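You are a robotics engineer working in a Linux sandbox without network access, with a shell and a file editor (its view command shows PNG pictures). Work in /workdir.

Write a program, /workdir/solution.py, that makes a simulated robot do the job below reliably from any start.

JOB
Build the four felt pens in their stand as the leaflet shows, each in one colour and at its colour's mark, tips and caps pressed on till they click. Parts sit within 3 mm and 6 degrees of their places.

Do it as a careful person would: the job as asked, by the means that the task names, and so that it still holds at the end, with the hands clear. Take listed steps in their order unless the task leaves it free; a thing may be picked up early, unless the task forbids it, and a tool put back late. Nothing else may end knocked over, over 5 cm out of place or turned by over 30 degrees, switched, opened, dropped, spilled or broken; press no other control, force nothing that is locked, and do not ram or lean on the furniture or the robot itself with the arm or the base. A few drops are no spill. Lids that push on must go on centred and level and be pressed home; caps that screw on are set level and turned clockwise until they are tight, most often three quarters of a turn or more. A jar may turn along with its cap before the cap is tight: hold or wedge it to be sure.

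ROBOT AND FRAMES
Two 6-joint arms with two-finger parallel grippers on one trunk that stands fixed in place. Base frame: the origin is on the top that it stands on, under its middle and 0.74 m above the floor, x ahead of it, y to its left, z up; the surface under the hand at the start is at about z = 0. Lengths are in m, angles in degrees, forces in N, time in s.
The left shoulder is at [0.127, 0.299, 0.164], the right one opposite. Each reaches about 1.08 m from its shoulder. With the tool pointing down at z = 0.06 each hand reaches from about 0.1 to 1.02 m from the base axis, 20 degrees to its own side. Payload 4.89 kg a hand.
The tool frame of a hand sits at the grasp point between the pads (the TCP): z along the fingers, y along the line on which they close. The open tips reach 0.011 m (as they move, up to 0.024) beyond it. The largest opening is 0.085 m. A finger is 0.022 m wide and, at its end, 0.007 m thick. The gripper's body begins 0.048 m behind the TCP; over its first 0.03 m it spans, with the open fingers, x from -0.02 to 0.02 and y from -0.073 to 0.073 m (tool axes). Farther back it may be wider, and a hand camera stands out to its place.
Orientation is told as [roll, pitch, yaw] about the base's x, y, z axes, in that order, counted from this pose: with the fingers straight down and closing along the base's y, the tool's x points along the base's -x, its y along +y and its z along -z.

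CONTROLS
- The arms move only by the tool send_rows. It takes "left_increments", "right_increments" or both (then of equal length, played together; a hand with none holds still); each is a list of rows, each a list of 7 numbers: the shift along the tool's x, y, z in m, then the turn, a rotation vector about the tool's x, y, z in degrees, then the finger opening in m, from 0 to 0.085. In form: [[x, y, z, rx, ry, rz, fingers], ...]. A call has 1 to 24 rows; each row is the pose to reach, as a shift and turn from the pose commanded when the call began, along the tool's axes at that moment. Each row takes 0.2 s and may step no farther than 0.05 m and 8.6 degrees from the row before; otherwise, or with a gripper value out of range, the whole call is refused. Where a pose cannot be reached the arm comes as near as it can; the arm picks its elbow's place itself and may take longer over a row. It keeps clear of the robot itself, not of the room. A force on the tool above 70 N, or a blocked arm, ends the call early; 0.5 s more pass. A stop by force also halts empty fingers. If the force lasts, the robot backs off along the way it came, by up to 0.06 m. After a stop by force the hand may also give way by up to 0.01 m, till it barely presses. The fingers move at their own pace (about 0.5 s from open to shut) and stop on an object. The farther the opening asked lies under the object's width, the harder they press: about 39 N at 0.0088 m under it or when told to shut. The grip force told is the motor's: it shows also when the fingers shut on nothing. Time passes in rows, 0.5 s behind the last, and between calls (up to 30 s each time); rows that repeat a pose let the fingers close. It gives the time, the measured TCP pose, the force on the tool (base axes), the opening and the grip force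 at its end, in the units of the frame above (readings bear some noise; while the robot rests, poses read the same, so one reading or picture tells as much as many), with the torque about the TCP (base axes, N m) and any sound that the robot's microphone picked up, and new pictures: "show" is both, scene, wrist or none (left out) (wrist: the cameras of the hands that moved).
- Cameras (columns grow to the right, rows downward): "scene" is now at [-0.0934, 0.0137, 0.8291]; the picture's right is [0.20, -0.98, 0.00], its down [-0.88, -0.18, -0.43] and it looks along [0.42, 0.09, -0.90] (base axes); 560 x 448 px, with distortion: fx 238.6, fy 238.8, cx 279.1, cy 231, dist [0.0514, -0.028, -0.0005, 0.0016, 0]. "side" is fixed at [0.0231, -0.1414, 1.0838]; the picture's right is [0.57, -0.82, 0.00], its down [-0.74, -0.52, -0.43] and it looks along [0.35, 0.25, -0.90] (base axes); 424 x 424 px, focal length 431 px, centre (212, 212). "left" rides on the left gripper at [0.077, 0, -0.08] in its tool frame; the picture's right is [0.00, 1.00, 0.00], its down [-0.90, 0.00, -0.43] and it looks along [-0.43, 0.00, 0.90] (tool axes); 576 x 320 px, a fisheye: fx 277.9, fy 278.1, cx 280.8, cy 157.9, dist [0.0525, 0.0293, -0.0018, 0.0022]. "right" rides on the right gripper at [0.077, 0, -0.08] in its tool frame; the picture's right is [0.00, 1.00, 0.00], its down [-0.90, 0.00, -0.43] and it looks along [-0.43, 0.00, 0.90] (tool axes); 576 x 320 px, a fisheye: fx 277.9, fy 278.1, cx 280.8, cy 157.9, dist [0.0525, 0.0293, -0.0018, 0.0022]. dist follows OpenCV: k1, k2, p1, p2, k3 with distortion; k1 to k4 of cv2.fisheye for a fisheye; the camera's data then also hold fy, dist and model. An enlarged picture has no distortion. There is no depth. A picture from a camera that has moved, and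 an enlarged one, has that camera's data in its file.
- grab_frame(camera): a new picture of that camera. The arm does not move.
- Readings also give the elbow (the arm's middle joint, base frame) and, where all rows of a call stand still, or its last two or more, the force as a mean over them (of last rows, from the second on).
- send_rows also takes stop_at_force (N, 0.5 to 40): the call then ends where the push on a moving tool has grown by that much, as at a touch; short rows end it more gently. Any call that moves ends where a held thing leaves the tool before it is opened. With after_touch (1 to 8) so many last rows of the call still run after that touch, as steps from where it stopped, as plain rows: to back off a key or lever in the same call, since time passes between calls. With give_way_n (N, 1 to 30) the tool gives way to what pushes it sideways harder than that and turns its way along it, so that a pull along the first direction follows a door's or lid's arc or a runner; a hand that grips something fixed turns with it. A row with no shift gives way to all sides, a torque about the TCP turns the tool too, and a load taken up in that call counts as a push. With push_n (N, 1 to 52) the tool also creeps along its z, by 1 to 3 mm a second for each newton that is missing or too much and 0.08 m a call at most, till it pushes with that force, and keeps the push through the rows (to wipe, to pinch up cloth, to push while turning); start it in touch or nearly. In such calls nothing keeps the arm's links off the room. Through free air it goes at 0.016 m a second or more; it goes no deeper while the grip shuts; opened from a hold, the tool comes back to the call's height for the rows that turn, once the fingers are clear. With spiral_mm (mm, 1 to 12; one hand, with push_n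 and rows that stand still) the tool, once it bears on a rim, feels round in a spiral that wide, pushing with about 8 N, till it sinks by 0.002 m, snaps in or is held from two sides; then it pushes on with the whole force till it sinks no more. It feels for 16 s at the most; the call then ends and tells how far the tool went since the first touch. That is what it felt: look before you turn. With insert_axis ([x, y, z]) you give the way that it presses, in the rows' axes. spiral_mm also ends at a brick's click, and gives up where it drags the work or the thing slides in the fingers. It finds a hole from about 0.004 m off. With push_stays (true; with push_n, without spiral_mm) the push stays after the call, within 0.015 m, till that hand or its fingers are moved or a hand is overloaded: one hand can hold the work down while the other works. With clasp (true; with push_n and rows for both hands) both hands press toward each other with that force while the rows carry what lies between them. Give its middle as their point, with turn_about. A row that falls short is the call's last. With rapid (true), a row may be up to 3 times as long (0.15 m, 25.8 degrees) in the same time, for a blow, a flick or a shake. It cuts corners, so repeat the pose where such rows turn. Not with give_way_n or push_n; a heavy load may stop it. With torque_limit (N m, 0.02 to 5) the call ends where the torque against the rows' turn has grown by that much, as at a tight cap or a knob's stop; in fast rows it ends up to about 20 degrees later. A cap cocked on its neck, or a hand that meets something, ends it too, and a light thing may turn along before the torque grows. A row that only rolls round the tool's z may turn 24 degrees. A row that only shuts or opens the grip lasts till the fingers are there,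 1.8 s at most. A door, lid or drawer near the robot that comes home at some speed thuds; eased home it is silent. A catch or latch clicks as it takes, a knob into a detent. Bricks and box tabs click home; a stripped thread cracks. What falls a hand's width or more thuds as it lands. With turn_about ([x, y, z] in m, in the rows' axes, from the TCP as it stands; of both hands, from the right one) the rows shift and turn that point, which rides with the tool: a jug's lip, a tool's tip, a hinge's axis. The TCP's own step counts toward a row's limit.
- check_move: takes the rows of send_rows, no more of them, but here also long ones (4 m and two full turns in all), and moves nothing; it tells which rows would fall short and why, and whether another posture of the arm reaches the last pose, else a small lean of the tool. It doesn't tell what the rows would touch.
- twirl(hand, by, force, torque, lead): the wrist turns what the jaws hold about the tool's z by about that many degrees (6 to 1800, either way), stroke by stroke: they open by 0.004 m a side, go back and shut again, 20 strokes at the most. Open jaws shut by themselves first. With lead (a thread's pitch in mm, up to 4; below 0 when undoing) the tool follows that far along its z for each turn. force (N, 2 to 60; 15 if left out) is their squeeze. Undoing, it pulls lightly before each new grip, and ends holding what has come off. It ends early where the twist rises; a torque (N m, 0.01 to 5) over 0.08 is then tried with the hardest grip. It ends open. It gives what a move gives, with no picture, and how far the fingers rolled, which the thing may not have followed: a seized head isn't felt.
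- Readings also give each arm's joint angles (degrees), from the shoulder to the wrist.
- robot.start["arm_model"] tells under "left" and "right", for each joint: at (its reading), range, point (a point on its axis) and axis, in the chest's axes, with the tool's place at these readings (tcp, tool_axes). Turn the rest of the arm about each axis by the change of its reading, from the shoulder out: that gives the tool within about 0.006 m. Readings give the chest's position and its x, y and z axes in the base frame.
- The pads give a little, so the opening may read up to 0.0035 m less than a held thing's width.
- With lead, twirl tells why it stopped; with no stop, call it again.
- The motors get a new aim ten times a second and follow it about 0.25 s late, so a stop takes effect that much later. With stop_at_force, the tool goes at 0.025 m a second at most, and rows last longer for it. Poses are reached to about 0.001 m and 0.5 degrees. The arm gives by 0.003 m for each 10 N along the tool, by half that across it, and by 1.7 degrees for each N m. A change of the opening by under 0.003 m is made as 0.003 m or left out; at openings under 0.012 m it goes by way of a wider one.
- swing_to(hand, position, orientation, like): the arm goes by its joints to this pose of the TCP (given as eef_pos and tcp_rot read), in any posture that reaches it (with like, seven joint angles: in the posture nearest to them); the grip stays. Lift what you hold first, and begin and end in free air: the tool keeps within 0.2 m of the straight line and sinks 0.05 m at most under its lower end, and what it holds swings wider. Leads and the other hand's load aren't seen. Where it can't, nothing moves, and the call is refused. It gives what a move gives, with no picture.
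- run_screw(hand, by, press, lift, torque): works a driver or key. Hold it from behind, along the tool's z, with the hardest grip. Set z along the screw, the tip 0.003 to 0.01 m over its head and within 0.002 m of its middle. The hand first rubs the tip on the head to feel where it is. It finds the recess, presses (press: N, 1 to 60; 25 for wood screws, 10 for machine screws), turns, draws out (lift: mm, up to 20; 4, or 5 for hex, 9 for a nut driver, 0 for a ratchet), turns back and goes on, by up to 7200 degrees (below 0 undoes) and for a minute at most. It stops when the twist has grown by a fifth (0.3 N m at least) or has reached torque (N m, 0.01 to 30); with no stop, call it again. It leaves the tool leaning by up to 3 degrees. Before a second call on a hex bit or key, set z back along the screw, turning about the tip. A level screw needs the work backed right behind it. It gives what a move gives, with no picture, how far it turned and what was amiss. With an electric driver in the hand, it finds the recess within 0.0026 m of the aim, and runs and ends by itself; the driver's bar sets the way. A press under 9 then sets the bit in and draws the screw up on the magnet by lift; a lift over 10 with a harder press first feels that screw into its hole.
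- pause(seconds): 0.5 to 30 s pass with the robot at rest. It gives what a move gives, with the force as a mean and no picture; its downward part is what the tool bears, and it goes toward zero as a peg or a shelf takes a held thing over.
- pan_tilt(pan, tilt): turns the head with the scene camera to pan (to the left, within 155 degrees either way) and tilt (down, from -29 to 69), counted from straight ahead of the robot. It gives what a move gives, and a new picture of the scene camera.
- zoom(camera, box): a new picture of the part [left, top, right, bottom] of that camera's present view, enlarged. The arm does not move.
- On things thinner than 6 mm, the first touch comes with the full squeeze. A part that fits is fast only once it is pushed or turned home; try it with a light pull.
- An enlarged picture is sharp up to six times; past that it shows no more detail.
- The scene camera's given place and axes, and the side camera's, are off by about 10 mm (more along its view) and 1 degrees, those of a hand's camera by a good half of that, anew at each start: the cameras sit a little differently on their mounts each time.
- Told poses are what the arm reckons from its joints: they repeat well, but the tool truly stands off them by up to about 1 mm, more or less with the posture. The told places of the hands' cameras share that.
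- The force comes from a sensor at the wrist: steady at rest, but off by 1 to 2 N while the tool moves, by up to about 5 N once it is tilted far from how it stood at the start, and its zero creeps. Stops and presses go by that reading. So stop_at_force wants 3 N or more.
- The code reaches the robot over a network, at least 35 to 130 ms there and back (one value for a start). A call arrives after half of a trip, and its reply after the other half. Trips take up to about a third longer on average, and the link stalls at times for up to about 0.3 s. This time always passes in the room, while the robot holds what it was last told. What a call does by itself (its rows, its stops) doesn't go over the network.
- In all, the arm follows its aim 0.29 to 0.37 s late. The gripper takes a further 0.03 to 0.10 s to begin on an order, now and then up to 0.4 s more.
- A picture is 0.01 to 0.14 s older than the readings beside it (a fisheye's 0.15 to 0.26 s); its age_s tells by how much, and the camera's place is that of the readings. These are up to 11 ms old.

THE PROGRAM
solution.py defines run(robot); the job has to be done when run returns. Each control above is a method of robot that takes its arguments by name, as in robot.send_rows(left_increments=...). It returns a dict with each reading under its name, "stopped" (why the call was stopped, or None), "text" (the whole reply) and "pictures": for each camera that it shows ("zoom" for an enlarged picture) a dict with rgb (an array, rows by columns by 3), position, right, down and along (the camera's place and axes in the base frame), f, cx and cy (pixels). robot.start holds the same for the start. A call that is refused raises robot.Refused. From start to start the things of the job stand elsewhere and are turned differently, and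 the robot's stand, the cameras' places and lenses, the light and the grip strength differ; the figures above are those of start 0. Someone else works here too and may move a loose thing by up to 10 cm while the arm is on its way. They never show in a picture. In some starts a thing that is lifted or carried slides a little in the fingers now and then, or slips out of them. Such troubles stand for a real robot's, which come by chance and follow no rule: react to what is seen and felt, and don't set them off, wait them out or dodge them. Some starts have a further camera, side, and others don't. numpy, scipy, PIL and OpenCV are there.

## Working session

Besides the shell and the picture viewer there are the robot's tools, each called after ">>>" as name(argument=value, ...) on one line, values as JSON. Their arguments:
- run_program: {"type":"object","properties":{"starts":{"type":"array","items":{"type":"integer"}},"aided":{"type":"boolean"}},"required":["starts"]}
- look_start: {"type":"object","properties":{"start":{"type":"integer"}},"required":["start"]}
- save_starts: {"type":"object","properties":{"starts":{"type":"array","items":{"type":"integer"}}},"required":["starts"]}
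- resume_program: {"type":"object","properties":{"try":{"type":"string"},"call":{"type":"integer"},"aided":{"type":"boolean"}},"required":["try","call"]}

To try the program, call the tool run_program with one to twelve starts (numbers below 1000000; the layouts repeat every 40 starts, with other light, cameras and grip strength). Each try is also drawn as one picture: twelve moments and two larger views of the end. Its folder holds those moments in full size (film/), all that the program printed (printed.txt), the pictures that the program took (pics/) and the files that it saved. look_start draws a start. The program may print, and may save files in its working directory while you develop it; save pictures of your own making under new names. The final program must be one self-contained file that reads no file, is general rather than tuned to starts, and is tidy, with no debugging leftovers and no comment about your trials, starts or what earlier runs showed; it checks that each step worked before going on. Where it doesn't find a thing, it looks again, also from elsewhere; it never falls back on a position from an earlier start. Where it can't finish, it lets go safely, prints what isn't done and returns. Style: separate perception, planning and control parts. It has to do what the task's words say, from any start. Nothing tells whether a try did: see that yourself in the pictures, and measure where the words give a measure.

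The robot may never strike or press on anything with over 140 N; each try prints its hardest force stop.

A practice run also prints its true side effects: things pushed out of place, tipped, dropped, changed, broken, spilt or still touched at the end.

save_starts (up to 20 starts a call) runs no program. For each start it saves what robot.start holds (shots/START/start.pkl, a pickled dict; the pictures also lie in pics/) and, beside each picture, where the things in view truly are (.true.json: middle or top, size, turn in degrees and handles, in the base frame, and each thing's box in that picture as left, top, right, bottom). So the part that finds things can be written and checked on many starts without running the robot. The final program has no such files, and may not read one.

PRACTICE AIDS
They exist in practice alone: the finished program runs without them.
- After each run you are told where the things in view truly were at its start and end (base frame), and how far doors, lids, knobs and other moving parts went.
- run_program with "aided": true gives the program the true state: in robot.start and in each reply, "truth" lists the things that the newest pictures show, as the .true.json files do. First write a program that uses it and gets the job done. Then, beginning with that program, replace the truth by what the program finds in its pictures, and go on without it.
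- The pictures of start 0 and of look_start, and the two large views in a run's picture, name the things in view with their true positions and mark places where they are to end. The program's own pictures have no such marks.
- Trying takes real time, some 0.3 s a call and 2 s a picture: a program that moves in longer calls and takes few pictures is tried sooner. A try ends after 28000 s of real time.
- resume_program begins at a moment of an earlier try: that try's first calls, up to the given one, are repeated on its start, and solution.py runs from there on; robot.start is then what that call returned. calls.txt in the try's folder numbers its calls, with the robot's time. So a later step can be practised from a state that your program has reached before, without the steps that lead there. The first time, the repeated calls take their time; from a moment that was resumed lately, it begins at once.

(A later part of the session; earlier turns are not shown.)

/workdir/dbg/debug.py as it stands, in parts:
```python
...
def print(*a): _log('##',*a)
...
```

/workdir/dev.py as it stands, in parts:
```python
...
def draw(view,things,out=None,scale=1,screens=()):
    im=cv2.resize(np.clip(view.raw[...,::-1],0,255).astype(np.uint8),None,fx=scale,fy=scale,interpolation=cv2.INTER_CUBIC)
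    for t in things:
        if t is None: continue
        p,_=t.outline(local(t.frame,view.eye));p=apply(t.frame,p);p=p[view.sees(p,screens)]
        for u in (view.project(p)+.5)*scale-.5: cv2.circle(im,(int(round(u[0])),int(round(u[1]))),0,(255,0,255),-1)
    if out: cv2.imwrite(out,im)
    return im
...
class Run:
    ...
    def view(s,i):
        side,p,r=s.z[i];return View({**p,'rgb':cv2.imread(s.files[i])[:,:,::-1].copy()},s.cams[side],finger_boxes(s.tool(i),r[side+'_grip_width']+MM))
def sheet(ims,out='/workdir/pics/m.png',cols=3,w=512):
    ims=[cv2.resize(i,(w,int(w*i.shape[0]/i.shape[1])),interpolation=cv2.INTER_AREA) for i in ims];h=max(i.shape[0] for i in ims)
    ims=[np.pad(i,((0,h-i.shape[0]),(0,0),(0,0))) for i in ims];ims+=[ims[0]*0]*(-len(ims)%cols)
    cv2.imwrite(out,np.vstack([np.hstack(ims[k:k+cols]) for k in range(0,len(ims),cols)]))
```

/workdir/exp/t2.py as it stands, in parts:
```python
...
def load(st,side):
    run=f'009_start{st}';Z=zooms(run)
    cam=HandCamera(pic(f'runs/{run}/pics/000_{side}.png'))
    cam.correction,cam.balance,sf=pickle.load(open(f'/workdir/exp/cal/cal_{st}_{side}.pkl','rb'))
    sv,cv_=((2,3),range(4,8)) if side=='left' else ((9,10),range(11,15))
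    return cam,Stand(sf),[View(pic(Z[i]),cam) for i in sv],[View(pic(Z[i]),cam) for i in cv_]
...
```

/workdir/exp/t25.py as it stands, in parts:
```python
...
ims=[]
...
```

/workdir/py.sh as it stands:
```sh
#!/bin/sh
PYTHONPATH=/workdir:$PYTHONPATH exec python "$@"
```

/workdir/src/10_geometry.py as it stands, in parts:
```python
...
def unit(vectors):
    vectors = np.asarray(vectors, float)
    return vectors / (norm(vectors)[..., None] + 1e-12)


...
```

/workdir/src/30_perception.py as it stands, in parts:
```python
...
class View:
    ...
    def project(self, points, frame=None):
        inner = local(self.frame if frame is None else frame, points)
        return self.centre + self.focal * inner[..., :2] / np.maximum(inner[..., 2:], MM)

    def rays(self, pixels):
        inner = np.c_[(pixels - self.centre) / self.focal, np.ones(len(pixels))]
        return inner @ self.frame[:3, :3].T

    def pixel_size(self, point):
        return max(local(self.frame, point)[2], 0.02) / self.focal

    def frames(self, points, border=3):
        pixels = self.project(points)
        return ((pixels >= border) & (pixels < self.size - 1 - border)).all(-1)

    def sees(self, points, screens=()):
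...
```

>>> run_program(starts=[29,21,24,3,13,44,45,57])

```text
start 29: the program ran to its end; ended at 1719 s after 955 calls; force stops 0; side effects: none; picture: runs/025_start29/film.png
truly, at the start (base frame, m): pen stand middle [0.212, 0.157, 0.015], turned 174.0 degrees; felt pen barrel middle [0.243, 0.327, 0.048], turned -97.0 degrees; ink core middle [0.187, 0.391, 0.039], turned -97.0 degrees; felt pen barrel middle [0.257, 0.438, 0.048], turned -97.0 degrees; ink core middle [0.172, 0.28, 0.039], turned -97.0 degrees; felt pen barrel middle [0.236, 0.271, 0.048], turned -97.0 degrees; ink core middle [0.194, 0.446, 0.039], turned -97.0 degrees; felt pen barrel middle [0.25, 0.382, 0.048], turned -97.0 degrees; ink core middle [0.179, 0.335, 0.039], turned -97.0 degrees; felt pen tip middle [0.182, -0.225, 0.027], turned -91.0 degrees; felt pen cap middle [0.249, -0.114, 0.041], turned -1.0 degrees; felt pen tip middle [0.183, -0.169, 0.027], turned -91.0 degrees; felt pen cap middle [0.219, -0.068, 0.025], turned -111.0 degrees; felt pen tip middle [0.142, -0.12, 0.007], turned -143.0 degrees; felt pen cap middle [0.293, -0.183, 0.009], turned -173.0 degrees; felt pen tip middle [0.134, -0.078, 0.007], turned 122.0 degrees
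truly, at the end (base frame, m): pen stand middle [0.212, 0.157, 0.015], turned 174.0 degrees; felt pen barrel middle [0.289, 0.14, 0.048], turned 159.0 degrees; ink core middle [0.289, 0.14, 0.047], turned 116.0 degrees; felt pen barrel middle [0.237, 0.146, 0.048], turned 81.0 degrees; ink core middle [0.237, 0.146, 0.047], turned 130.0 degrees; felt pen barrel middle [0.186, 0.151, 0.048], turned 92.0 degrees; ink core middle [0.186, 0.152, 0.047], turned 173.0 degrees; felt pen barrel middle [0.134, 0.157, 0.048], turned 145.0 degrees; ink core middle [0.134, 0.156, 0.047], turned -23.0 degrees; felt pen tip middle [0.289, 0.14, 0.103], turned -136.0 degrees; felt pen cap middle [0.288, 0.14, 0.105], turned 174.0 degrees; felt pen tip middle [0.237, 0.146, 0.103], turned -46.0 degrees; felt pen cap middle [0.236, 0.146, 0.105], turned 173.0 degrees; felt pen tip middle [0.186, 0.151, 0.103], turned 91.0 degrees; felt pen cap middle [0.184, 0.152, 0.105], turned 173.0 degrees; felt pen tip middle [0.134, 0.157, 0.104], turned 16.0 degrees
1719s c955 z103 All four pens are built. (0 setbacks, cpu 75)

start 21: the program ran to its end; ended at 1412 s after 861 calls; force stops 0; side effects: none; picture: runs/025_start21/film.png
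truly, at the start (base frame, m): pen stand middle [0.26, -0.007, 0.015], turned -17.0 degrees; felt pen barrel middle [0.338, 0.204, 0.048], turned -100.0 degrees; ink core middle [0.285, 0.27, 0.039], turned -100.0 degrees; felt pen barrel middle [0.357, 0.315, 0.048], turned -100.0 degrees; ink core middle [0.266, 0.16, 0.039], turned -100.0 degrees; felt pen barrel middle [0.329, 0.149, 0.048], turned -100.0 degrees; ink core middle [0.294, 0.326, 0.039], turned -100.0 degrees; felt pen barrel middle [0.348, 0.26, 0.048], turned -100.0 degrees; ink core middle [0.275, 0.215, 0.039], turned -100.0 degrees; felt pen tip middle [0.234, -0.329, 0.007], turned 161.0 degrees; felt pen cap middle [0.425, -0.202, 0.008], turned -86.0 degrees; felt pen tip middle [0.283, -0.283, 0.027], turned -90.0 degrees; felt pen cap middle [0.416, -0.158, 0.008], turned -148.0 degrees; felt pen tip middle [0.283, -0.227, 0.027], turned -90.0 degrees; felt pen cap middle [0.414, -0.281, 0.008], turned 39.0 degrees; felt pen tip middle [0.283, -0.171, 0.027], turned -90.0 degrees
truly, at the end (base frame, m): pen stand middle [0.26, -0.007, 0.015], turned -17.0 degrees; felt pen barrel middle [0.188, 0.023, 0.048], turned -58.0 degrees; ink core middle [0.187, 0.023, 0.047], turned -74.0 degrees; felt pen barrel middle [0.238, 0.008, 0.048], turned -43.0 degrees; ink core middle [0.237, 0.007, 0.047], turned -59.0 degrees; felt pen barrel middle [0.287, -0.007, 0.048], turned -39.0 degrees; ink core middle [0.286, -0.007, 0.047], turned -82.0 degrees; felt pen barrel middle [0.337, -0.023, 0.048], turned -54.0 degrees; ink core middle [0.337, -0.022, 0.047], turned -43.0 degrees; felt pen tip middle [0.187, 0.023, 0.103], turned 0.0 degrees; felt pen cap middle [0.189, 0.023, 0.105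], turned -16.0 degrees; felt pen tip middle [0.238, 0.008, 0.103], turned 60.0 degrees; felt pen cap middle [0.239, 0.007, 0.105], turned -17.0 degrees; felt pen tip middle [0.287, -0.007, 0.104], turned -150.0 degrees; felt pen cap middle [0.288, -0.008, 0.105], turned -17.0 degrees; felt pen tip middle [0.337, -0.023, 0.103], turned -136.0 degrees
1412s c861 z95 All four pens are built. (0 setbacks, cpu 62)

start 24: the program ran to its end; ended at 1814 s after 1058 calls; force stops 0; side effects: none; picture: runs/025_start24/film.png
truly, at the start (base frame, m): pen stand middle [0.268, -0.01, 0.015], turned -131.0 degrees; felt pen barrel middle [0.341, 0.222, 0.048], turned -78.0 degrees; ink core middle [0.267, 0.264, 0.039], turned -78.0 degrees; felt pen barrel middle [0.318, 0.332, 0.048], turned -78.0 degrees; ink core middle [0.29, 0.154, 0.039], turned -78.0 degrees; felt pen barrel middle [0.353, 0.168, 0.048], turned -78.0 degrees; ink core middle [0.255, 0.319, 0.039], turned -78.0 degrees; felt pen barrel middle [0.329, 0.277, 0.048], turned -78.0 degrees; ink core middle [0.279, 0.209, 0.039], turned -78.0 degrees; felt pen tip middle [0.235, -0.421, 0.007], turned -90.0 degrees; felt pen cap middle [0.411, -0.267, 0.008], turned 84.0 degrees; felt pen tip middle [0.283, -0.333, 0.027], turned -90.0 degrees; felt pen cap middle [0.327, -0.173, 0.009], turned -74.0 degrees; felt pen tip middle [0.283, -0.277, 0.027], turned -90.0 degrees; felt pen cap middle [0.422, -0.325, 0.008], turned 36.0 degrees; felt pen tip middle [0.217, -0.243, 0.007], turned -173.0 degrees
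truly, at the end (base frame, m): pen stand middle [0.268, -0.01, 0.015], turned -131.0 degrees; felt pen barrel middle [0.325, 0.043, 0.048], turned 42.0 degrees; ink core middle [0.325, 0.043, 0.047], turned -25.0 degrees; felt pen barrel middle [0.291, 0.004, 0.048], turned -34.0 degrees; ink core middle [0.291, 0.004, 0.047], turned -38.0 degrees; felt pen barrel middle [0.257, -0.035, 0.048], turned -94.0 degrees; ink core middle [0.256, -0.035, 0.047], turned 168.0 degrees; felt pen barrel middle [0.223, -0.074, 0.048], turned -48.0 degrees; ink core middle [0.223, -0.075, 0.047], turned -49.0 degrees; felt pen tip middle [0.325, 0.043, 0.103], turned 164.0 degrees; felt pen cap middle [0.324, 0.042, 0.105], turned -130.0 degrees; felt pen tip middle [0.291, 0.004, 0.103], turned 30.0 degrees; felt pen cap middle [0.29, 0.003, 0.105], turned -129.0 degrees; felt pen tip middle [0.257, -0.035, 0.103], turned 15.0 degrees; felt pen cap middle [0.256, -0.036, 0.105], turned -131.0 degrees; felt pen tip middle [0.223, -0.074, 0.103], turned 150.0 degrees
1119s c648 z68 the green tip is not where it was. | 1814s c1058 z115 All four pens are built. (1 setbacks, cpu 80)

start 3: the program ran to its end; ended at 1548 s after 961 calls; force stops 0; side effects: none; picture: runs/025_start3/film.png
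truly, at the start (base frame, m): pen stand middle [0.301, 0.094, 0.015], turned -15.0 degrees; felt pen barrel middle [0.345, 0.298, 0.048], turned -80.0 degrees; ink core middle [0.272, 0.342, 0.039], turned -80.0 degrees; felt pen barrel middle [0.326, 0.408, 0.048], turned -80.0 degrees; ink core middle [0.292, 0.232, 0.039], turned -80.0 degrees; felt pen barrel middle [0.355, 0.243, 0.048], turned -80.0 degrees; ink core middle [0.263, 0.397, 0.039], turned -80.0 degrees; felt pen barrel middle [0.336, 0.353, 0.048], turned -80.0 degrees; ink core middle [0.282, 0.287, 0.039], turned -80.0 degrees; felt pen tip middle [0.217, -0.313, 0.007], turned -77.0 degrees; felt pen cap middle [0.348, -0.177, 0.041], turned 0.0 degrees; felt pen tip middle [0.23, -0.227, 0.007], turned 63.0 degrees; felt pen cap middle [0.376, -0.118, 0.025], turned -136.0 degrees; felt pen tip middle [0.236, -0.164, 0.007], turned 58.0 degrees; felt pen cap middle [0.392, -0.267, 0.009], turned 176.0 degrees; felt pen tip middle [0.218, -0.115, 0.007], turned 18.0 degrees
truly, at the end (base frame, m): pen stand middle [0.301, 0.094, 0.015], turned -15.0 degrees; felt pen barrel middle [0.228, 0.121, 0.048], turned -22.0 degrees; ink core middle [0.228, 0.121, 0.047], turned -176.0 degrees; felt pen barrel middle [0.278, 0.108, 0.048], turned -20.0 degrees; ink core middle [0.278, 0.108, 0.047], turned -28.0 degrees; felt pen barrel middle [0.328, 0.095, 0.048], turned -2.0 degrees; ink core middle [0.329, 0.095, 0.047], turned 143.0 degrees; felt pen barrel middle [0.379, 0.081, 0.048], turned -10.0 degrees; ink core middle [0.379, 0.081, 0.047], turned -16.0 degrees; felt pen tip middle [0.228, 0.121, 0.103], turned -107.0 degrees; felt pen cap middle [0.229, 0.121, 0.105], turned -14.0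 degrees; felt pen tip middle [0.278, 0.108, 0.103], turned -88.0 degrees; felt pen cap middle [0.279, 0.108, 0.105], turned -14.0 degrees; felt pen tip middle [0.329, 0.095, 0.103], turned 180.0 degrees; felt pen cap middle [0.33, 0.095, 0.105], turned -12.0 degrees; felt pen tip middle [0.379, 0.081, 0.104], turned -105.0 degrees
1548s c961 z105 All four pens are built. (0 setbacks, cpu 62)

start 13: the program ran to its end; ended at 1498 s after 931 calls; force stops 0; side effects: none; picture: runs/025_start13/film.png
truly, at the start (base frame, m): pen stand middle [0.29, 0.059, 0.015], turned -101.0 degrees; felt pen barrel middle [0.34, 0.274, 0.048], turned -90.0 degrees; ink core middle [0.276, 0.329, 0.039], turned -90.0 degrees; felt pen barrel middle [0.34, 0.386, 0.048], turned -90.0 degrees; ink core middle [0.277, 0.217, 0.039], turned -90.0 degrees; felt pen barrel middle [0.341, 0.218, 0.048], turned -90.0 degrees; ink core middle [0.276, 0.385, 0.039], turned -90.0 degrees; felt pen barrel middle [0.34, 0.33, 0.048], turned -90.0 degrees; ink core middle [0.276, 0.273, 0.039], turned -90.0 degrees; felt pen tip middle [0.221, -0.32, 0.007], turned 80.0 degrees; felt pen cap middle [0.406, -0.148, 0.01], turned -142.0 degrees; felt pen tip middle [0.23, -0.212, 0.007], turned -48.0 degrees; felt pen cap middle [0.366, -0.083, 0.011], turned -10.0 degrees; felt pen tip middle [0.218, -0.159, 0.007], turned 142.0 degrees; felt pen cap middle [0.316, -0.258, 0.025], turned 46.0 degrees; felt pen tip middle [0.281, -0.13, 0.027], turned -90.0 degrees
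truly, at the end (base frame, m): pen stand middle [0.29, 0.059, 0.015], turned -101.0 degrees; felt pen barrel middle [0.313, 0.135, 0.048], turned -80.0 degrees; ink core middle [0.314, 0.135, 0.047], turned 62.0 degrees; felt pen barrel middle [0.304, 0.083, 0.048], turned -30.0 degrees; ink core middle [0.304, 0.083, 0.047], turned -26.0 degrees; felt pen barrel middle [0.294, 0.032, 0.048], turned -77.0 degrees; ink core middle [0.293, 0.033, 0.047], turned 135.0 degrees; felt pen barrel middle [0.284, -0.019, 0.048], turned -47.0 degrees; ink core middle [0.284, -0.019, 0.047], turned -41.0 degrees; felt pen tip middle [0.313, 0.135, 0.103], turned 168.0 degrees; felt pen cap middle [0.313, 0.133, 0.105], turned -101.0 degrees; felt pen tip middle [0.304, 0.083, 0.103], turned -136.0 degrees; felt pen cap middle [0.303, 0.082, 0.105], turned -101.0 degrees; felt pen tip middle [0.294, 0.033, 0.103], turned 156.0 degrees; felt pen cap middle [0.293, 0.031, 0.105], turned -101.0 degrees; felt pen tip middle [0.284, -0.019, 0.103], turned 31.0 degrees
1498s c931 z104 All four pens are built. (0 setbacks, cpu 66)

start 44: the program ran to its end; ended at 3361 s after 2106 calls; force stops 0; side effects: none; picture: runs/025_start44/film.png
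truly, at the start (base frame, m): pen stand middle [0.213, 0.003, 0.015], turned 18.0 degrees; felt pen barrel middle [0.28, 0.301, 0.048], turned -100.0 degrees; ink core middle [0.227, 0.367, 0.039], turned -100.0 degrees; felt pen barrel middle [0.3, 0.411, 0.048], turned -100.0 degrees; ink core middle [0.207, 0.257, 0.039], turned -100.0 degrees; felt pen barrel middle [0.27, 0.246, 0.048], turned -100.0 degrees; ink core middle [0.237, 0.422, 0.039], turned -100.0 degrees; felt pen barrel middle [0.29, 0.356, 0.048], turned -100.0 degrees; ink core middle [0.217, 0.312, 0.039], turned -100.0 degrees; felt pen tip middle [0.233, -0.289, 0.027], turned -90.0 degrees; felt pen cap middle [0.319, -0.178, 0.025], turned 134.0 degrees; felt pen tip middle [0.233, -0.233, 0.027], turned -90.0 degrees; felt pen cap middle [0.36, -0.087, 0.008], turned 94.0 degrees; felt pen tip middle [0.233, -0.177, 0.027], turned -90.0 degrees; felt pen cap middle [0.377, -0.262, 0.008], turned -10.0 degrees; felt pen tip middle [0.186, -0.149, 0.007], turned -105.0 degrees
truly, at the end (base frame, m): pen stand middle [0.213, 0.003, 0.015], turned 18.0 degrees; felt pen barrel middle [0.136, -0.014, 0.048], turned -9.0 degrees; ink core middle [0.136, -0.014, 0.047], turned 37.0 degrees; felt pen barrel middle [0.186, 0.002, 0.048], turned -20.0 degrees; ink core middle [0.186, 0.002, 0.047], turned 133.0 degrees; felt pen barrel middle [0.235, 0.018, 0.048], turned -9.0 degrees; ink core middle [0.057, 0.054, 0.004], turned -170.0 degrees; felt pen barrel middle [0.285, 0.035, 0.048], turned -117.0 degrees; ink core middle [0.284, 0.034, 0.047], turned 93.0 degrees; felt pen tip middle [0.136, -0.014, 0.103], turned -150.0 degrees; felt pen cap middle [0.138, -0.014, 0.105], turned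 18.0 degrees; felt pen tip middle [0.186, 0.002, 0.103], turned -75.0 degrees; felt pen cap middle [0.187, 0.003, 0.105], turned 18.0 degrees; felt pen tip middle [0.234, -0.178, 0.027], turned -90.0 degrees; felt pen cap middle [0.377, -0.262, 0.008], turned -10.0 degrees; felt pen tip middle [0.285, 0.035, 0.103], turned 134.0 degrees
580s c343 z44 the hand was stopped on its way. | 583s c345 z44 The black ink core slipped out of the fingers. | 757s c480 z76 the black ink core is missing. | 1002s c626 z110 the black ink core is not where it was. | 1182s c764 z142 there is no room to take the black ink core. | 3361s c2106 z400 Not fitted: black ink core, black tip, black cap. (13 setbacks, cpu 685)

start 45: the program ran to its end; ended at 1746 s after 1039 calls; force stops 0; side effects: none; picture: runs/025_start45/film.png
truly, at the start (base frame, m): pen stand middle [0.293, 0.042, 0.015], turned 15.0 degrees; felt pen barrel middle [0.341, 0.293, 0.048], turned -86.0 degrees; ink core middle [0.273, 0.345, 0.039], turned -86.0 degrees; felt pen barrel middle [0.333, 0.405, 0.048], turned -86.0 degrees; ink core middle [0.28, 0.233, 0.039], turned -86.0 degrees; felt pen barrel middle [0.344, 0.237, 0.048], turned -86.0 degrees; ink core middle [0.27, 0.401, 0.039], turned -86.0 degrees; felt pen barrel middle [0.337, 0.349, 0.048], turned -86.0 degrees; ink core middle [0.277, 0.289, 0.039], turned -86.0 degrees; felt pen tip middle [0.234, -0.286, 0.007], turned -122.0 degrees; felt pen cap middle [0.309, -0.187, 0.025], turned -103.0 degrees; felt pen tip middle [0.229, -0.249, 0.007], turned -52.0 degrees; felt pen cap middle [0.421, -0.111, 0.008], turned 63.0 degrees; felt pen tip middle [0.239, -0.181, 0.007], turned -105.0 degrees; felt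 pen cap middle [0.319, -0.251, 0.025], turned 99.0 degrees; felt pen tip middle [0.283, -0.121, 0.027], turned -90.0 degrees
truly, at the end (base frame, m): pen stand middle [0.293, 0.042, 0.015], turned 15.0 degrees; felt pen barrel middle [0.215, 0.029, 0.048], turned 2.0 degrees; ink core middle [0.215, 0.029, 0.047], turned 155.0 degrees; felt pen barrel middle [0.266, 0.043, 0.048], turned -44.0 degrees; ink core middle [0.265, 0.043, 0.047], turned -15.0 degrees; felt pen barrel middle [0.316, 0.056, 0.048], turned 1.0 degrees; ink core middle [0.316, 0.057, 0.047], turned 127.0 degrees; felt pen barrel middle [0.366, 0.07, 0.048], turned -29.0 degrees; ink core middle [0.365, 0.07, 0.047], turned -3.0 degrees; felt pen tip middle [0.215, 0.029, 0.104], turned 0.0 degrees; felt pen cap middle [0.216, 0.029, 0.105], turned 15.0 degrees; felt pen tip middle [0.266, 0.043, 0.103], turned -122.0 degrees; felt pen cap middle [0.267, 0.043, 0.105], turned 16.0 degrees; felt pen tip middle [0.316, 0.056, 0.103], turned 44.0 degrees; felt pen cap middle [0.317, 0.057, 0.105], turned 16.0 degrees; felt pen tip middle [0.366, 0.07, 0.103], turned 30.0 degrees
1746s c1039 z112 All four pens are built. (0 setbacks, cpu 72)

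start 57: the program ran to its end; ended at 1652 s after 984 calls; force stops 0; side effects: none; picture: runs/025_start57/film.png
truly, at the start (base frame, m): pen stand middle [0.332, 0.007, 0.015], turned -142.0 degrees; felt pen barrel middle [0.326, 0.22, 0.048], turned -89.0 degrees; ink core middle [0.261, 0.275, 0.039], turned -89.0 degrees; felt pen barrel middle [0.324, 0.332, 0.048], turned -89.0 degrees; ink core middle [0.262, 0.163, 0.039], turned -89.0 degrees; felt pen barrel middle [0.326, 0.164, 0.048], turned -89.0 degrees; ink core middle [0.26, 0.331, 0.039], turned -89.0 degrees; felt pen barrel middle [0.325, 0.276, 0.048], turned -89.0 degrees; ink core middle [0.262, 0.219, 0.039], turned -89.0 degrees; felt pen tip middle [0.247, -0.388, 0.007], turned 104.0 degrees; felt pen cap middle [0.391, -0.211, 0.008], turned -1.0 degrees; felt pen tip middle [0.206, -0.309, 0.007], turned 46.0 degrees; felt pen cap middle [0.302, -0.113, 0.008], turned 85.0 degrees; felt pen tip middle [0.242, -0.218, 0.007], turned -85.0 degrees; felt pen cap middle [0.348, -0.283, 0.041], turned 0.0 degrees; felt pen tip middle [0.236, -0.173, 0.007], turned -123.0 degrees
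truly, at the end (base frame, m): pen stand middle [0.332, 0.007, 0.015], turned -142.0 degrees; felt pen barrel middle [0.399, 0.05, 0.048], turned 16.0 degrees; ink core middle [0.399, 0.05, 0.047], turned -27.0 degrees; felt pen barrel middle [0.358, 0.017, 0.048], turned -30.0 degrees; ink core middle [0.358, 0.018, 0.047], turned -45.0 degrees; felt pen barrel middle [0.317, -0.015, 0.048], turned 16.0 degrees; ink core middle [0.317, -0.015, 0.047], turned 126.0 degrees; felt pen barrel middle [0.276, -0.048, 0.048], turned -47.0 degrees; ink core middle [0.276, -0.047, 0.047], turned -60.0 degrees; felt pen tip middle [0.399, 0.05, 0.103], turned -44.0 degrees; felt pen cap middle [0.398, 0.049, 0.105], turned -141.0 degrees; felt pen tip middle [0.358, 0.017, 0.103], turned -149.0 degrees; felt pen cap middle [0.357, 0.016, 0.105], turned -142.0 degrees; felt pen tip middle [0.317, -0.015, 0.103], turned -59.0 degrees; felt pen cap middle [0.316, -0.016, 0.105], turned -141.0 degrees; felt pen tip middle [0.276, -0.048, 0.103], turned -60.0 degrees
1652s c984 z110 All four pens are built. (0 setbacks, cpu 71)
```

```bash
cd /workdir; cp solution.py runs/good_025.py; grep -h " walls " runs/025_*/log.txt; grep -c LEANT runs/025_*/log.txt; grep -n "##\|inspect\|pick\|roll" runs/025_start44/log.txt | sed -n 14,50p | cut -c1-170
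```

```text
23s c9 z0 walls [732.0 780.0]
17s c8 z0 walls [728.0 742.0]
20s c9 z0 walls [724.0 684.0]
24s c10 z0 walls [628.0 834.0]
20s c9 z0 walls [740.0 796.0]
17s c8 z0 walls [672.0 784.0]
23s c10 z0 walls [736.0 784.0]
20s c9 z0 walls [732.0 732.0]
runs/025_start13/log.txt:0
runs/025_start21/log.txt:0
runs/025_start24/log.txt:0
runs/025_start29/log.txt:0
runs/025_start3/log.txt:0
runs/025_start44/log.txt:0
runs/025_start45/log.txt:0
runs/025_start57/log.txt:0
64:511s c306 z41 pick True left blue ink core w [8.3] [19.2 0.2 77.0][-0.34 0.00 -0.94]
71:545s c325 z43 inspect black ink core [236.3 420.5 38.9] yaw 43 pitch 89.2 moved [0.0 0.0 0.0]
73:570s c339 z44 pick True left black ink core w [8.3] [20.2 0.3 76.8][-0.34 -0.00 -0.94]
76:580s c343 z44 ## Looking again, since the hand was stopped on its way.
78:583s c345 z44 ## The black ink core slipped out of the fingers.
85:757s c480 z76 ## Looking again, since the black ink core is missing.
94:1002s c626 z110 ## Looking again, since the black ink core is not where it was.
102:1182s c764 z142 inspect black ink core [310.6 61.1 34.5] yaw -174 pitch -88.6 moved [0.0 0.0 0.0]
103:1182s c764 z142 pick False left black ink core w [84.8] None
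104:1182s c764 z142 pick False right black ink core w [85.2] None
105:1182s c764 z142 pick False left black ink core w [84.8] None
106:1182s c764 z142 pick False right black ink core w [85.2] None
107:1182s c764 z142 ## Looking again, since there is no room to take the black ink core.
115:1386s c901 z174 ## Looking again, since the black ink core is missing.
124:1657s c1053 z208 ## Looking again, since the black ink core is not where it was.
129:1715s c1093 z216 inspect black ink core [310.9 52.8 34.4] yaw -178 pitch 89.2 moved [0.0 0.0 0.0]
130:1742s c1099 z217 ## Looking again, since the black ink core is not where it was.
138:1924s c1237 z249 ## Looking again, since the black ink core is missing.
147:2173s c1383 z283 ## Looking again, since the black ink core is not where it was.
156:2411s c1534 z317 ## Looking again, since the black ink core is not where it was.
164:2592s c1671 z349 ## Looking again, since the black ink core is missing.
169:2673s c1709 z357 inspect black ink core [312.1 51.5 34.4] yaw -164 pitch -89.4 moved [0.0 0.0 0.0]
170:2673s c1709 z357 pick False left black ink core w [85.2] None
171:2673s c1709 z357 pick False right black ink core w [85.2] None
172:2673s c1709 z357 pick False left black ink core w [85.2] None
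173:2673s c1709 z357 pick False right black ink core w [85.2] None
174:2673s c1709 z357 ## Looking again, since there is no room to take the black ink core.
179:2739s c1746 z365 inspect red tip [232.9 -233.7 25.1] yaw -82 pitch 89.5 moved [0.0 0.0 0.0]
181:2775s c1757 z366 pick True right red tip w [13.3] [-0.0 0.4 36.2][0.00 0.00 -1.00]
188:2804s c1779 z367 inspect green tip [232.7 -289.7 26.1] yaw 93 pitch 89.7 moved [0.0 0.0 0.0]
189:2804s c1779 z367 pick False right green tip w [22.8] None
191:2844s c1795 z368 pick True left green tip w [13.3] [-0.0 0.3 36.0][0.00 -0.00 -1.00]
199:2902s c1831 z371 inspect blue tip [185.6 -150.2 6.7] yaw -105 pitch -1.1 moved [-0.1 -0.3 0.2]
200:2902s c1831 z371 pick False right blue tip w [85.2] None
201:2902s c1831 z371 pick False left blue tip w [22.8] None
202:2902s c1831 z371 pick False right blue tip w [85.2] None
203:2902s c1831 z371 pick False left blue tip w [22.8] None
```

View /workdir/runs/025_start44/film.png

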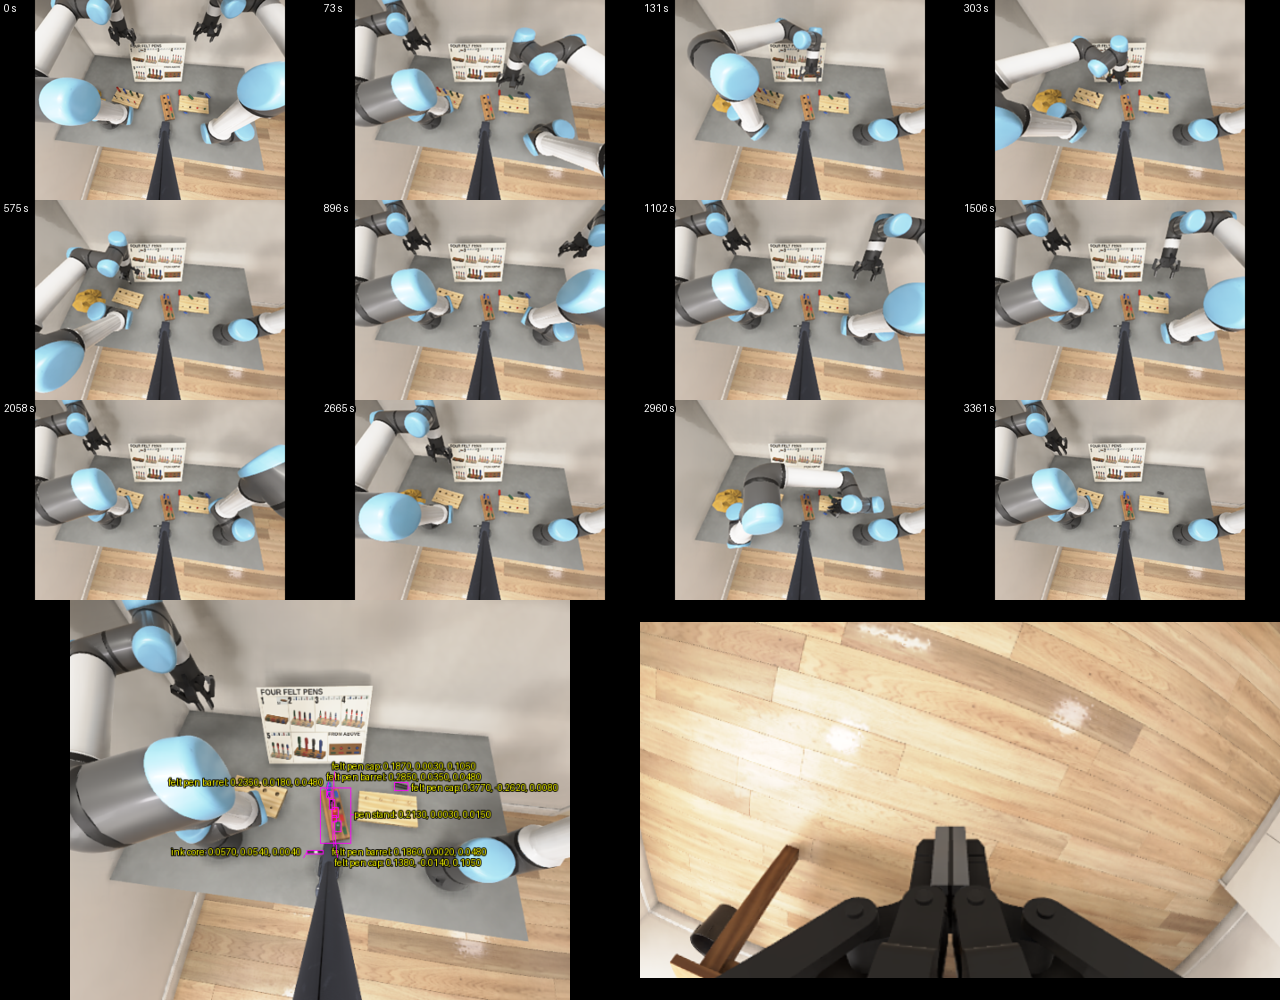

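```bash
cd /workdir && sed -n 74,101p runs/025_start44/log.txt | cut -c1-230; cat > exp/t43.py <<'EOF'
from dev import *
R=Run('025_start44');p=np.array([[.057,.054,.004]]);ims=[]
for z in range(45,111):
    v=R.view(z)
    if v.frames(p)[0]:
        print(z,R.z[z][0],v.eye*1e3,v.project(p)[0],v.sees(p),v.size,round(v.pixel_size(p[0])*1e3,2))
        im=draw(v,[]);cv2.circle(im,tuple(int(x) for x in v.project(p)[0]),50,(255,0,255),1);cv2.putText(im,str(z),(10,30),0,1,(255,0,255),2);ims.append(im)
sheet(ims[:6])
EOF
OMP_NUM_THREADS=1 ./py.sh exp/t43.py
```

```text
578s c342 z44   stop: stopped in row 16 (left hand): the held thing left the tool; the commanded pose is now the measured one
578s c342 z44   heard: thud
580s c343 z44 ## Looking again, since the hand was stopped on its way.
580s c343 z44   last fits {'Stand': 0.76, 'Board': 0.96, 'Part': 0.9} black ink core [236.9 421.6 38.7] yaw 103 pitch 89.5 0.90
583s c345 z44 ## The black ink core slipped out of the fingers.
630s c381 z52   seen red-cap:0.93 gre-cap:0.88 blu-tip:0.75 bla-tip:0.74 blu-tip:0.46
630s c381 z52   seen red-cap:0.94 blu-cap:0.93 gre-cap:0.92 blu-tip:0.83 gre-tip:0.83 bla-tip:0.82 red-tip:0.81 bla-cap:0.76 bla-tip:0.48
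630s c381 z52 stock Stand [212.6 1.4 0.5] 17.8 Rack [253.1 332.6 0.4] 79.8 Board [264.9 -205.7 -0.4] -90.0 Leaflet [449.2 109.7 0.0] 8.0 missing ['black ink core']
757s c480 z76   seen blu-cap:0.93 gre-cap:0.93 bla-tip:0.86 red-cap:0.84 blu-tip:0.82 bla-cap:0.81 gre-tip:0.78 red-tip:0.73
757s c480 z76   seen red-cap:0.80 gre-cap:0.78 blu-tip:0.74 bla-tip:0.74 gre-tip:0.50
757s c480 z76 stock Stand [212.8 1.8 -0.1] 17.9 Rack [253.2 332.7 0.2] 79.7 Board [264.8 -205.7 -0.4] -90.0 Leaflet [450.0 104.0 0.0] 8.0 missing ['black ink core']
757s c480 z76 ## Looking again, since the black ink core is missing.
757s c480 z76   last fits {'Stand': 0.86, 'Board': 0.97, 'Part': 0.36} black tip [57.6 68.7 6.7] yaw 90 pitch -1.9 0.18
834s c517 z84   seen gre-cap:0.91 red-cap:0.85 blu-tip:0.77 bla-tip:0.73 blu-tip:0.53
834s c517 z84   seen blu-cap:0.94 gre-cap:0.91 red-cap:0.90 bla-tip:0.86 red-tip:0.84 blu-tip:0.82 gre-tip:0.79 bla-cap:0.78 bla-tip:0.49 bla-tip:0.47 blu-tip:0.46
834s c517 z84 stock Stand [212.7 1.9 -0.0] 17.9 Rack [253.3 332.8 0.3] 79.7 Board [264.8 -205.7 -0.6] -90.0 Leaflet [449.8 105.5 0.0] 8.0 missing ['black ink core']
959s c617 z108   seen blu-cap:0.93 gre-cap:0.89 red-cap:0.85 gre-tip:0.84 bla-tip:0.83 blu-tip:0.81 red-tip:0.79 bla-cap:0.78 bla-ink:0.72
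959s c617 z108   seen gre-cap:0.91 red-cap:0.83 blu-tip:0.70 bla-tip:0.69
959s c617 z108 stock Stand [213.0 1.8 0.3] 17.8 Rack [253.2 332.5 0.4] 79.7 Board [264.7 -205.8 -0.3] -90.0 Leaflet [448.0 112.0 0.0] 8.0 missing []
1002s c626 z110   seen 
1002s c626 z110 ## Looking again, since the black ink core is not where it was.
1002s c626 z110   last fits {'Stand': 0.88, 'Board': 0.97, 'Part': 0.26} black tip [60.9 31.4 6.2] yaw -80 pitch 8.0 0.13
1055s c665 z118   seen red-cap:0.83 blu-tip:0.75 bla-tip:0.71 gre-cap:0.70
1055s c665 z118   seen blu-cap:0.94 gre-cap:0.92 red-cap:0.88 bla-tip:0.83 blu-tip:0.82 bla-cap:0.79 red-tip:0.79 gre-tip:0.79
1055s c665 z118 stock Stand [212.6 1.1 0.1] 17.8 Rack [253.2 332.7 0.5] 79.8 Board [264.8 -205.7 -0.3] -90.0 Leaflet [450.3 105.6 0.0] 8.0 missing ['black ink core']
1182s c764 z142   seen red-cap:0.96 blu-cap:0.94 gre-cap:0.85 bla-tip:0.85 red-tip:0.82 bla-cap:0.82 gre-tip:0.81 blu-tip:0.75 bla-ink:0.51 bla-tip:0.46
1182s c764 z142   seen red-cap:0.85 gre-cap:0.82 bla-tip:0.78 blu-tip:0.67
1182s c764 z142 stock Stand [212.8 1.8 -0.1] 17.8 Rack [253.2 332.8 0.4] 79.7 Board [264.9 -205.7 -0.5] -90.0 Leaflet [448.0 110.0 0.0] 8.0 missing []
57 right [275.8  26.6 388.5] [359.1 196.5] [ True] [576 576] 0.8
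58 right [ 275.8 -143.8  389.1] [571.  196.3] [ True] [576 576] 0.8
69 left [275.4  21.2 390.4] [357.2 196.2] [ True] [576 576] 0.8
70 left [273.8 191.3 389.8] [144.4 198. ] [ True] [576 576] 0.8
89 right [308.2 -40.7 388.5] [347.9 193.9] [ True] [576 576] 0.81
90 right [ 308.6 -211.4  388.4] [557.6 194. ] [ True] [576 576] 0.81
101 left [307.4 -44.3 389.9] [345.9 195.5] [ True] [576 576] 0.81
102 left [307.4 123.4 390.5] [137.6 194.6] [ True] [576 576] 0.8
109 left [127.9  14.3 212.1] [296.4 279.5] [ True] [576 576] 0.29
110 left [ 44.8 121.8 215. ] [240.2 318.4] [ True] [576 576] 0.29
```

View /workdir/pics/m.png

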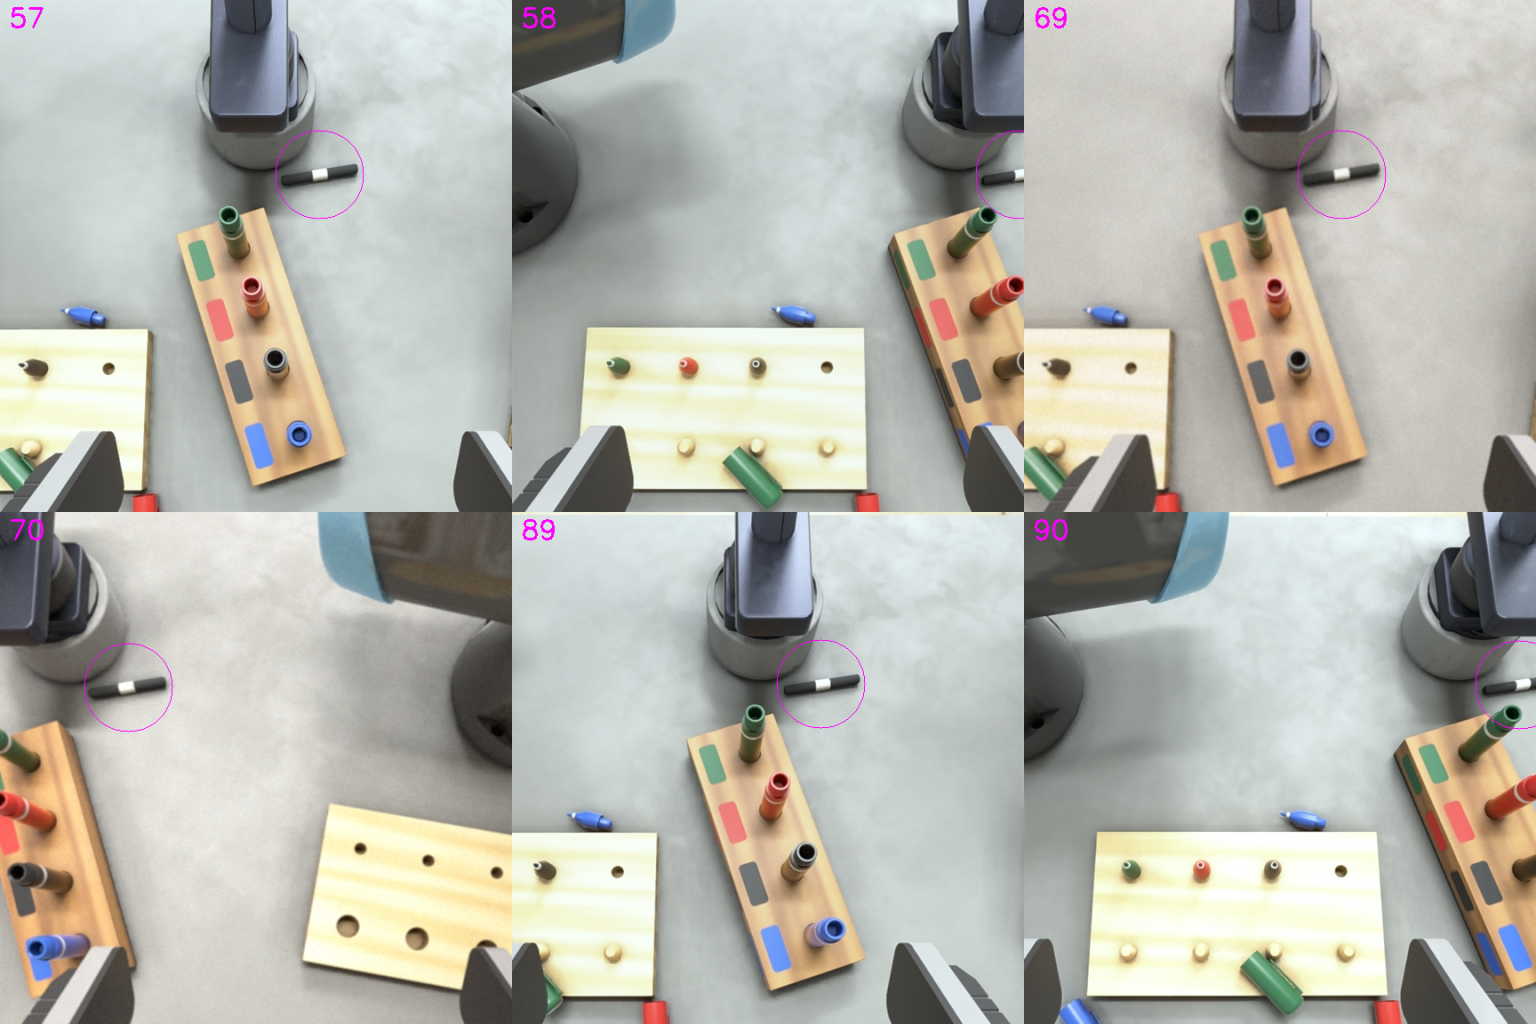

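```bash
cd /workdir && cat > exp/t44.py <<'EOF'
from dev import *
R=Run('025_start44');k=576/512
def tri(*obs):
    A=np.zeros((3,3));b=np.zeros(3)
    for z,u in obs:
        v=R.view(z);d=unit(v.rays(np.array([u])*k)[0]);P=np.eye(3)-np.outer(d,d);A+=P;b+=P@v.eye
    return np.linalg.solve(A,b)*1e3
def onz(z,u,h=0):
    v=R.view(z);d=v.rays(np.array([u])*k)[0];return (v.eye+d*(h-v.eye[2])/d[2])*1e3
print('plate corner top',tri((57,(211,112)),(58,(975-512,112))),'bottom',tri((57,(214,129)),(58,(970-512,130))))
print('foot front',onz(57,(260,168)),onz(58,(970-512,168)),'rim left',tri((57,(197,85)),(58,(922-512,85))))
for z in (45,):
    pass
last=None
for i,(n,kw,r) in enumerate(R.rec,1):
    if i in(339,342,343): print(i,n,r['left_eef_pos'])
sheet([draw(R.view(z),[]) for z in (109,110,57)])
EOF
OMP_NUM_THREADS=1 ./py.sh exp/t44.py; python -c "
import pickle;s=pickle.load(open('/workdir/runs/025_start44/rec.pkl','rb'))[0];print([k for k in s['arm_model']], s['pictures'].keys())"
```

```text
plate corner top [ 69.7 -25.4 105.8] bottom [ 75.2 -25.   95. ]
foot front [48.2  0.7  0. ] [48.4 11.3  0. ] rim left [ 10.5 -46.1  56.6]
339 send_rows [0.2443, 0.42, 0.1263]
342 send_rows [0.2707, 0.076, 0.2197]
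343 pause [0.2708, 0.0759, 0.2197]
['left', 'right'] dict_keys(['scene', 'right', 'left', 'side'])
```

View /workdir/pics/m.png

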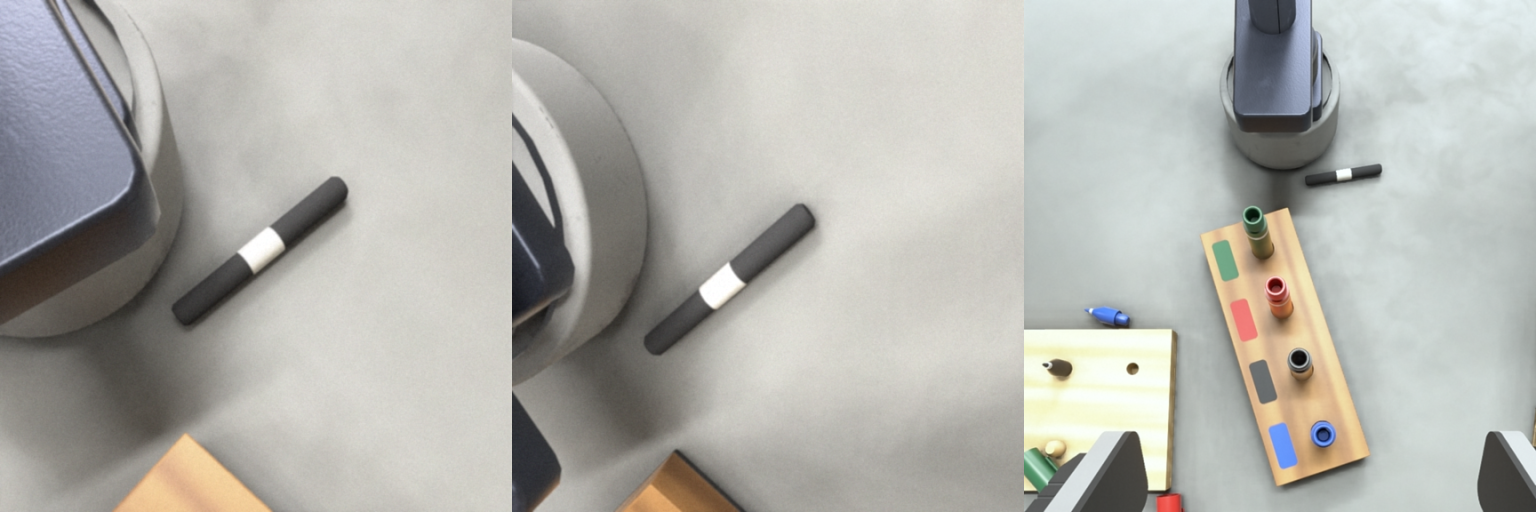

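View /workdir/start0/pics/000_side.png

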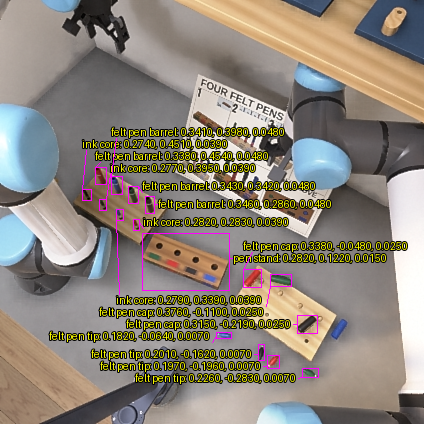

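```bash
cd /workdir && cat >> exp/t44.py <<'EOF'
print('pole front',onz(57,(248,33),.107),onz(57,(227,20),.107),onz(57,(271,20),.107),'plate',onz(57,(211,60),.107),onz(57,(288,60),.107),onz(57,(298,110),.07),R.start['head pan, tilt'])
EOF
OMP_NUM_THREADS=1 ./py.sh exp/t44.py | tail -1; cat exp/bench.py | head -50; grep -l "left the tool" runs/02*/log.txt
```

```text
pole front [ 11.8  -1.  107. ] [  1.8 -15.5 107. ] [  1.9  14.8 107. ] plate [ 32.3 -26.  107. ] [ 32.4  26.4 107. ] [42.3 33.9 70. ] [8.0, 67.6]
"survey benchmark: bench.py RUN..."
from dev import *
for run in sys.argv[1:]:
    R=Run(run);V=[R.view(i) for i in range(8)];t0=time.time()
    stand=find_stand(V);B=[stand,*find_holders(V,stand)];lf=find_leaflet(V)
    T=truth(int(run.split('start')[1]));out=[];ims=[]
    for W,sg in ((V[:4],1),(V[4:],-1)):
        for p,t in find_parts(STEPS,W,B,stand.prints+(lf.solids if lf else [])):
            if p.middle[1]*sg<-.06: continue
            d=min(norm(p.middle-x['centre']) for x in T if p.shape.name in x['name'])
            out.append((STEPS.index(p.shape),f"{'' if d<.003 else '?' if d<.012 else '!'}{p.colour[::2][:2]}{'^' if p.upright else ''}{t*100:.0f}"))
    print(run,f'{time.time()-t0:.0f}s',*[STEPS[k].name[:3]+': '+' '.join(o for i,o in out if i==k) for k in range(4)],flush=True)
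runs/021_start1/log.txt
runs/021_start14/log.txt
runs/021_start5/log.txt
runs/021_start7/log.txt
runs/022_start10/log.txt
runs/022_start12/log.txt
runs/022_start14/log.txt
runs/022_start17/log.txt
runs/022_start7/log.txt
runs/023_start24/log.txt
runs/023_start26/log.txt
runs/023_start28/log.txt
runs/024_start19/log.txt
runs/024_start24/log.txt
runs/024_start27/log.txt
runs/025_start24/log.txt
runs/025_start44/log.txt
runs/025_start45/log.txt
```

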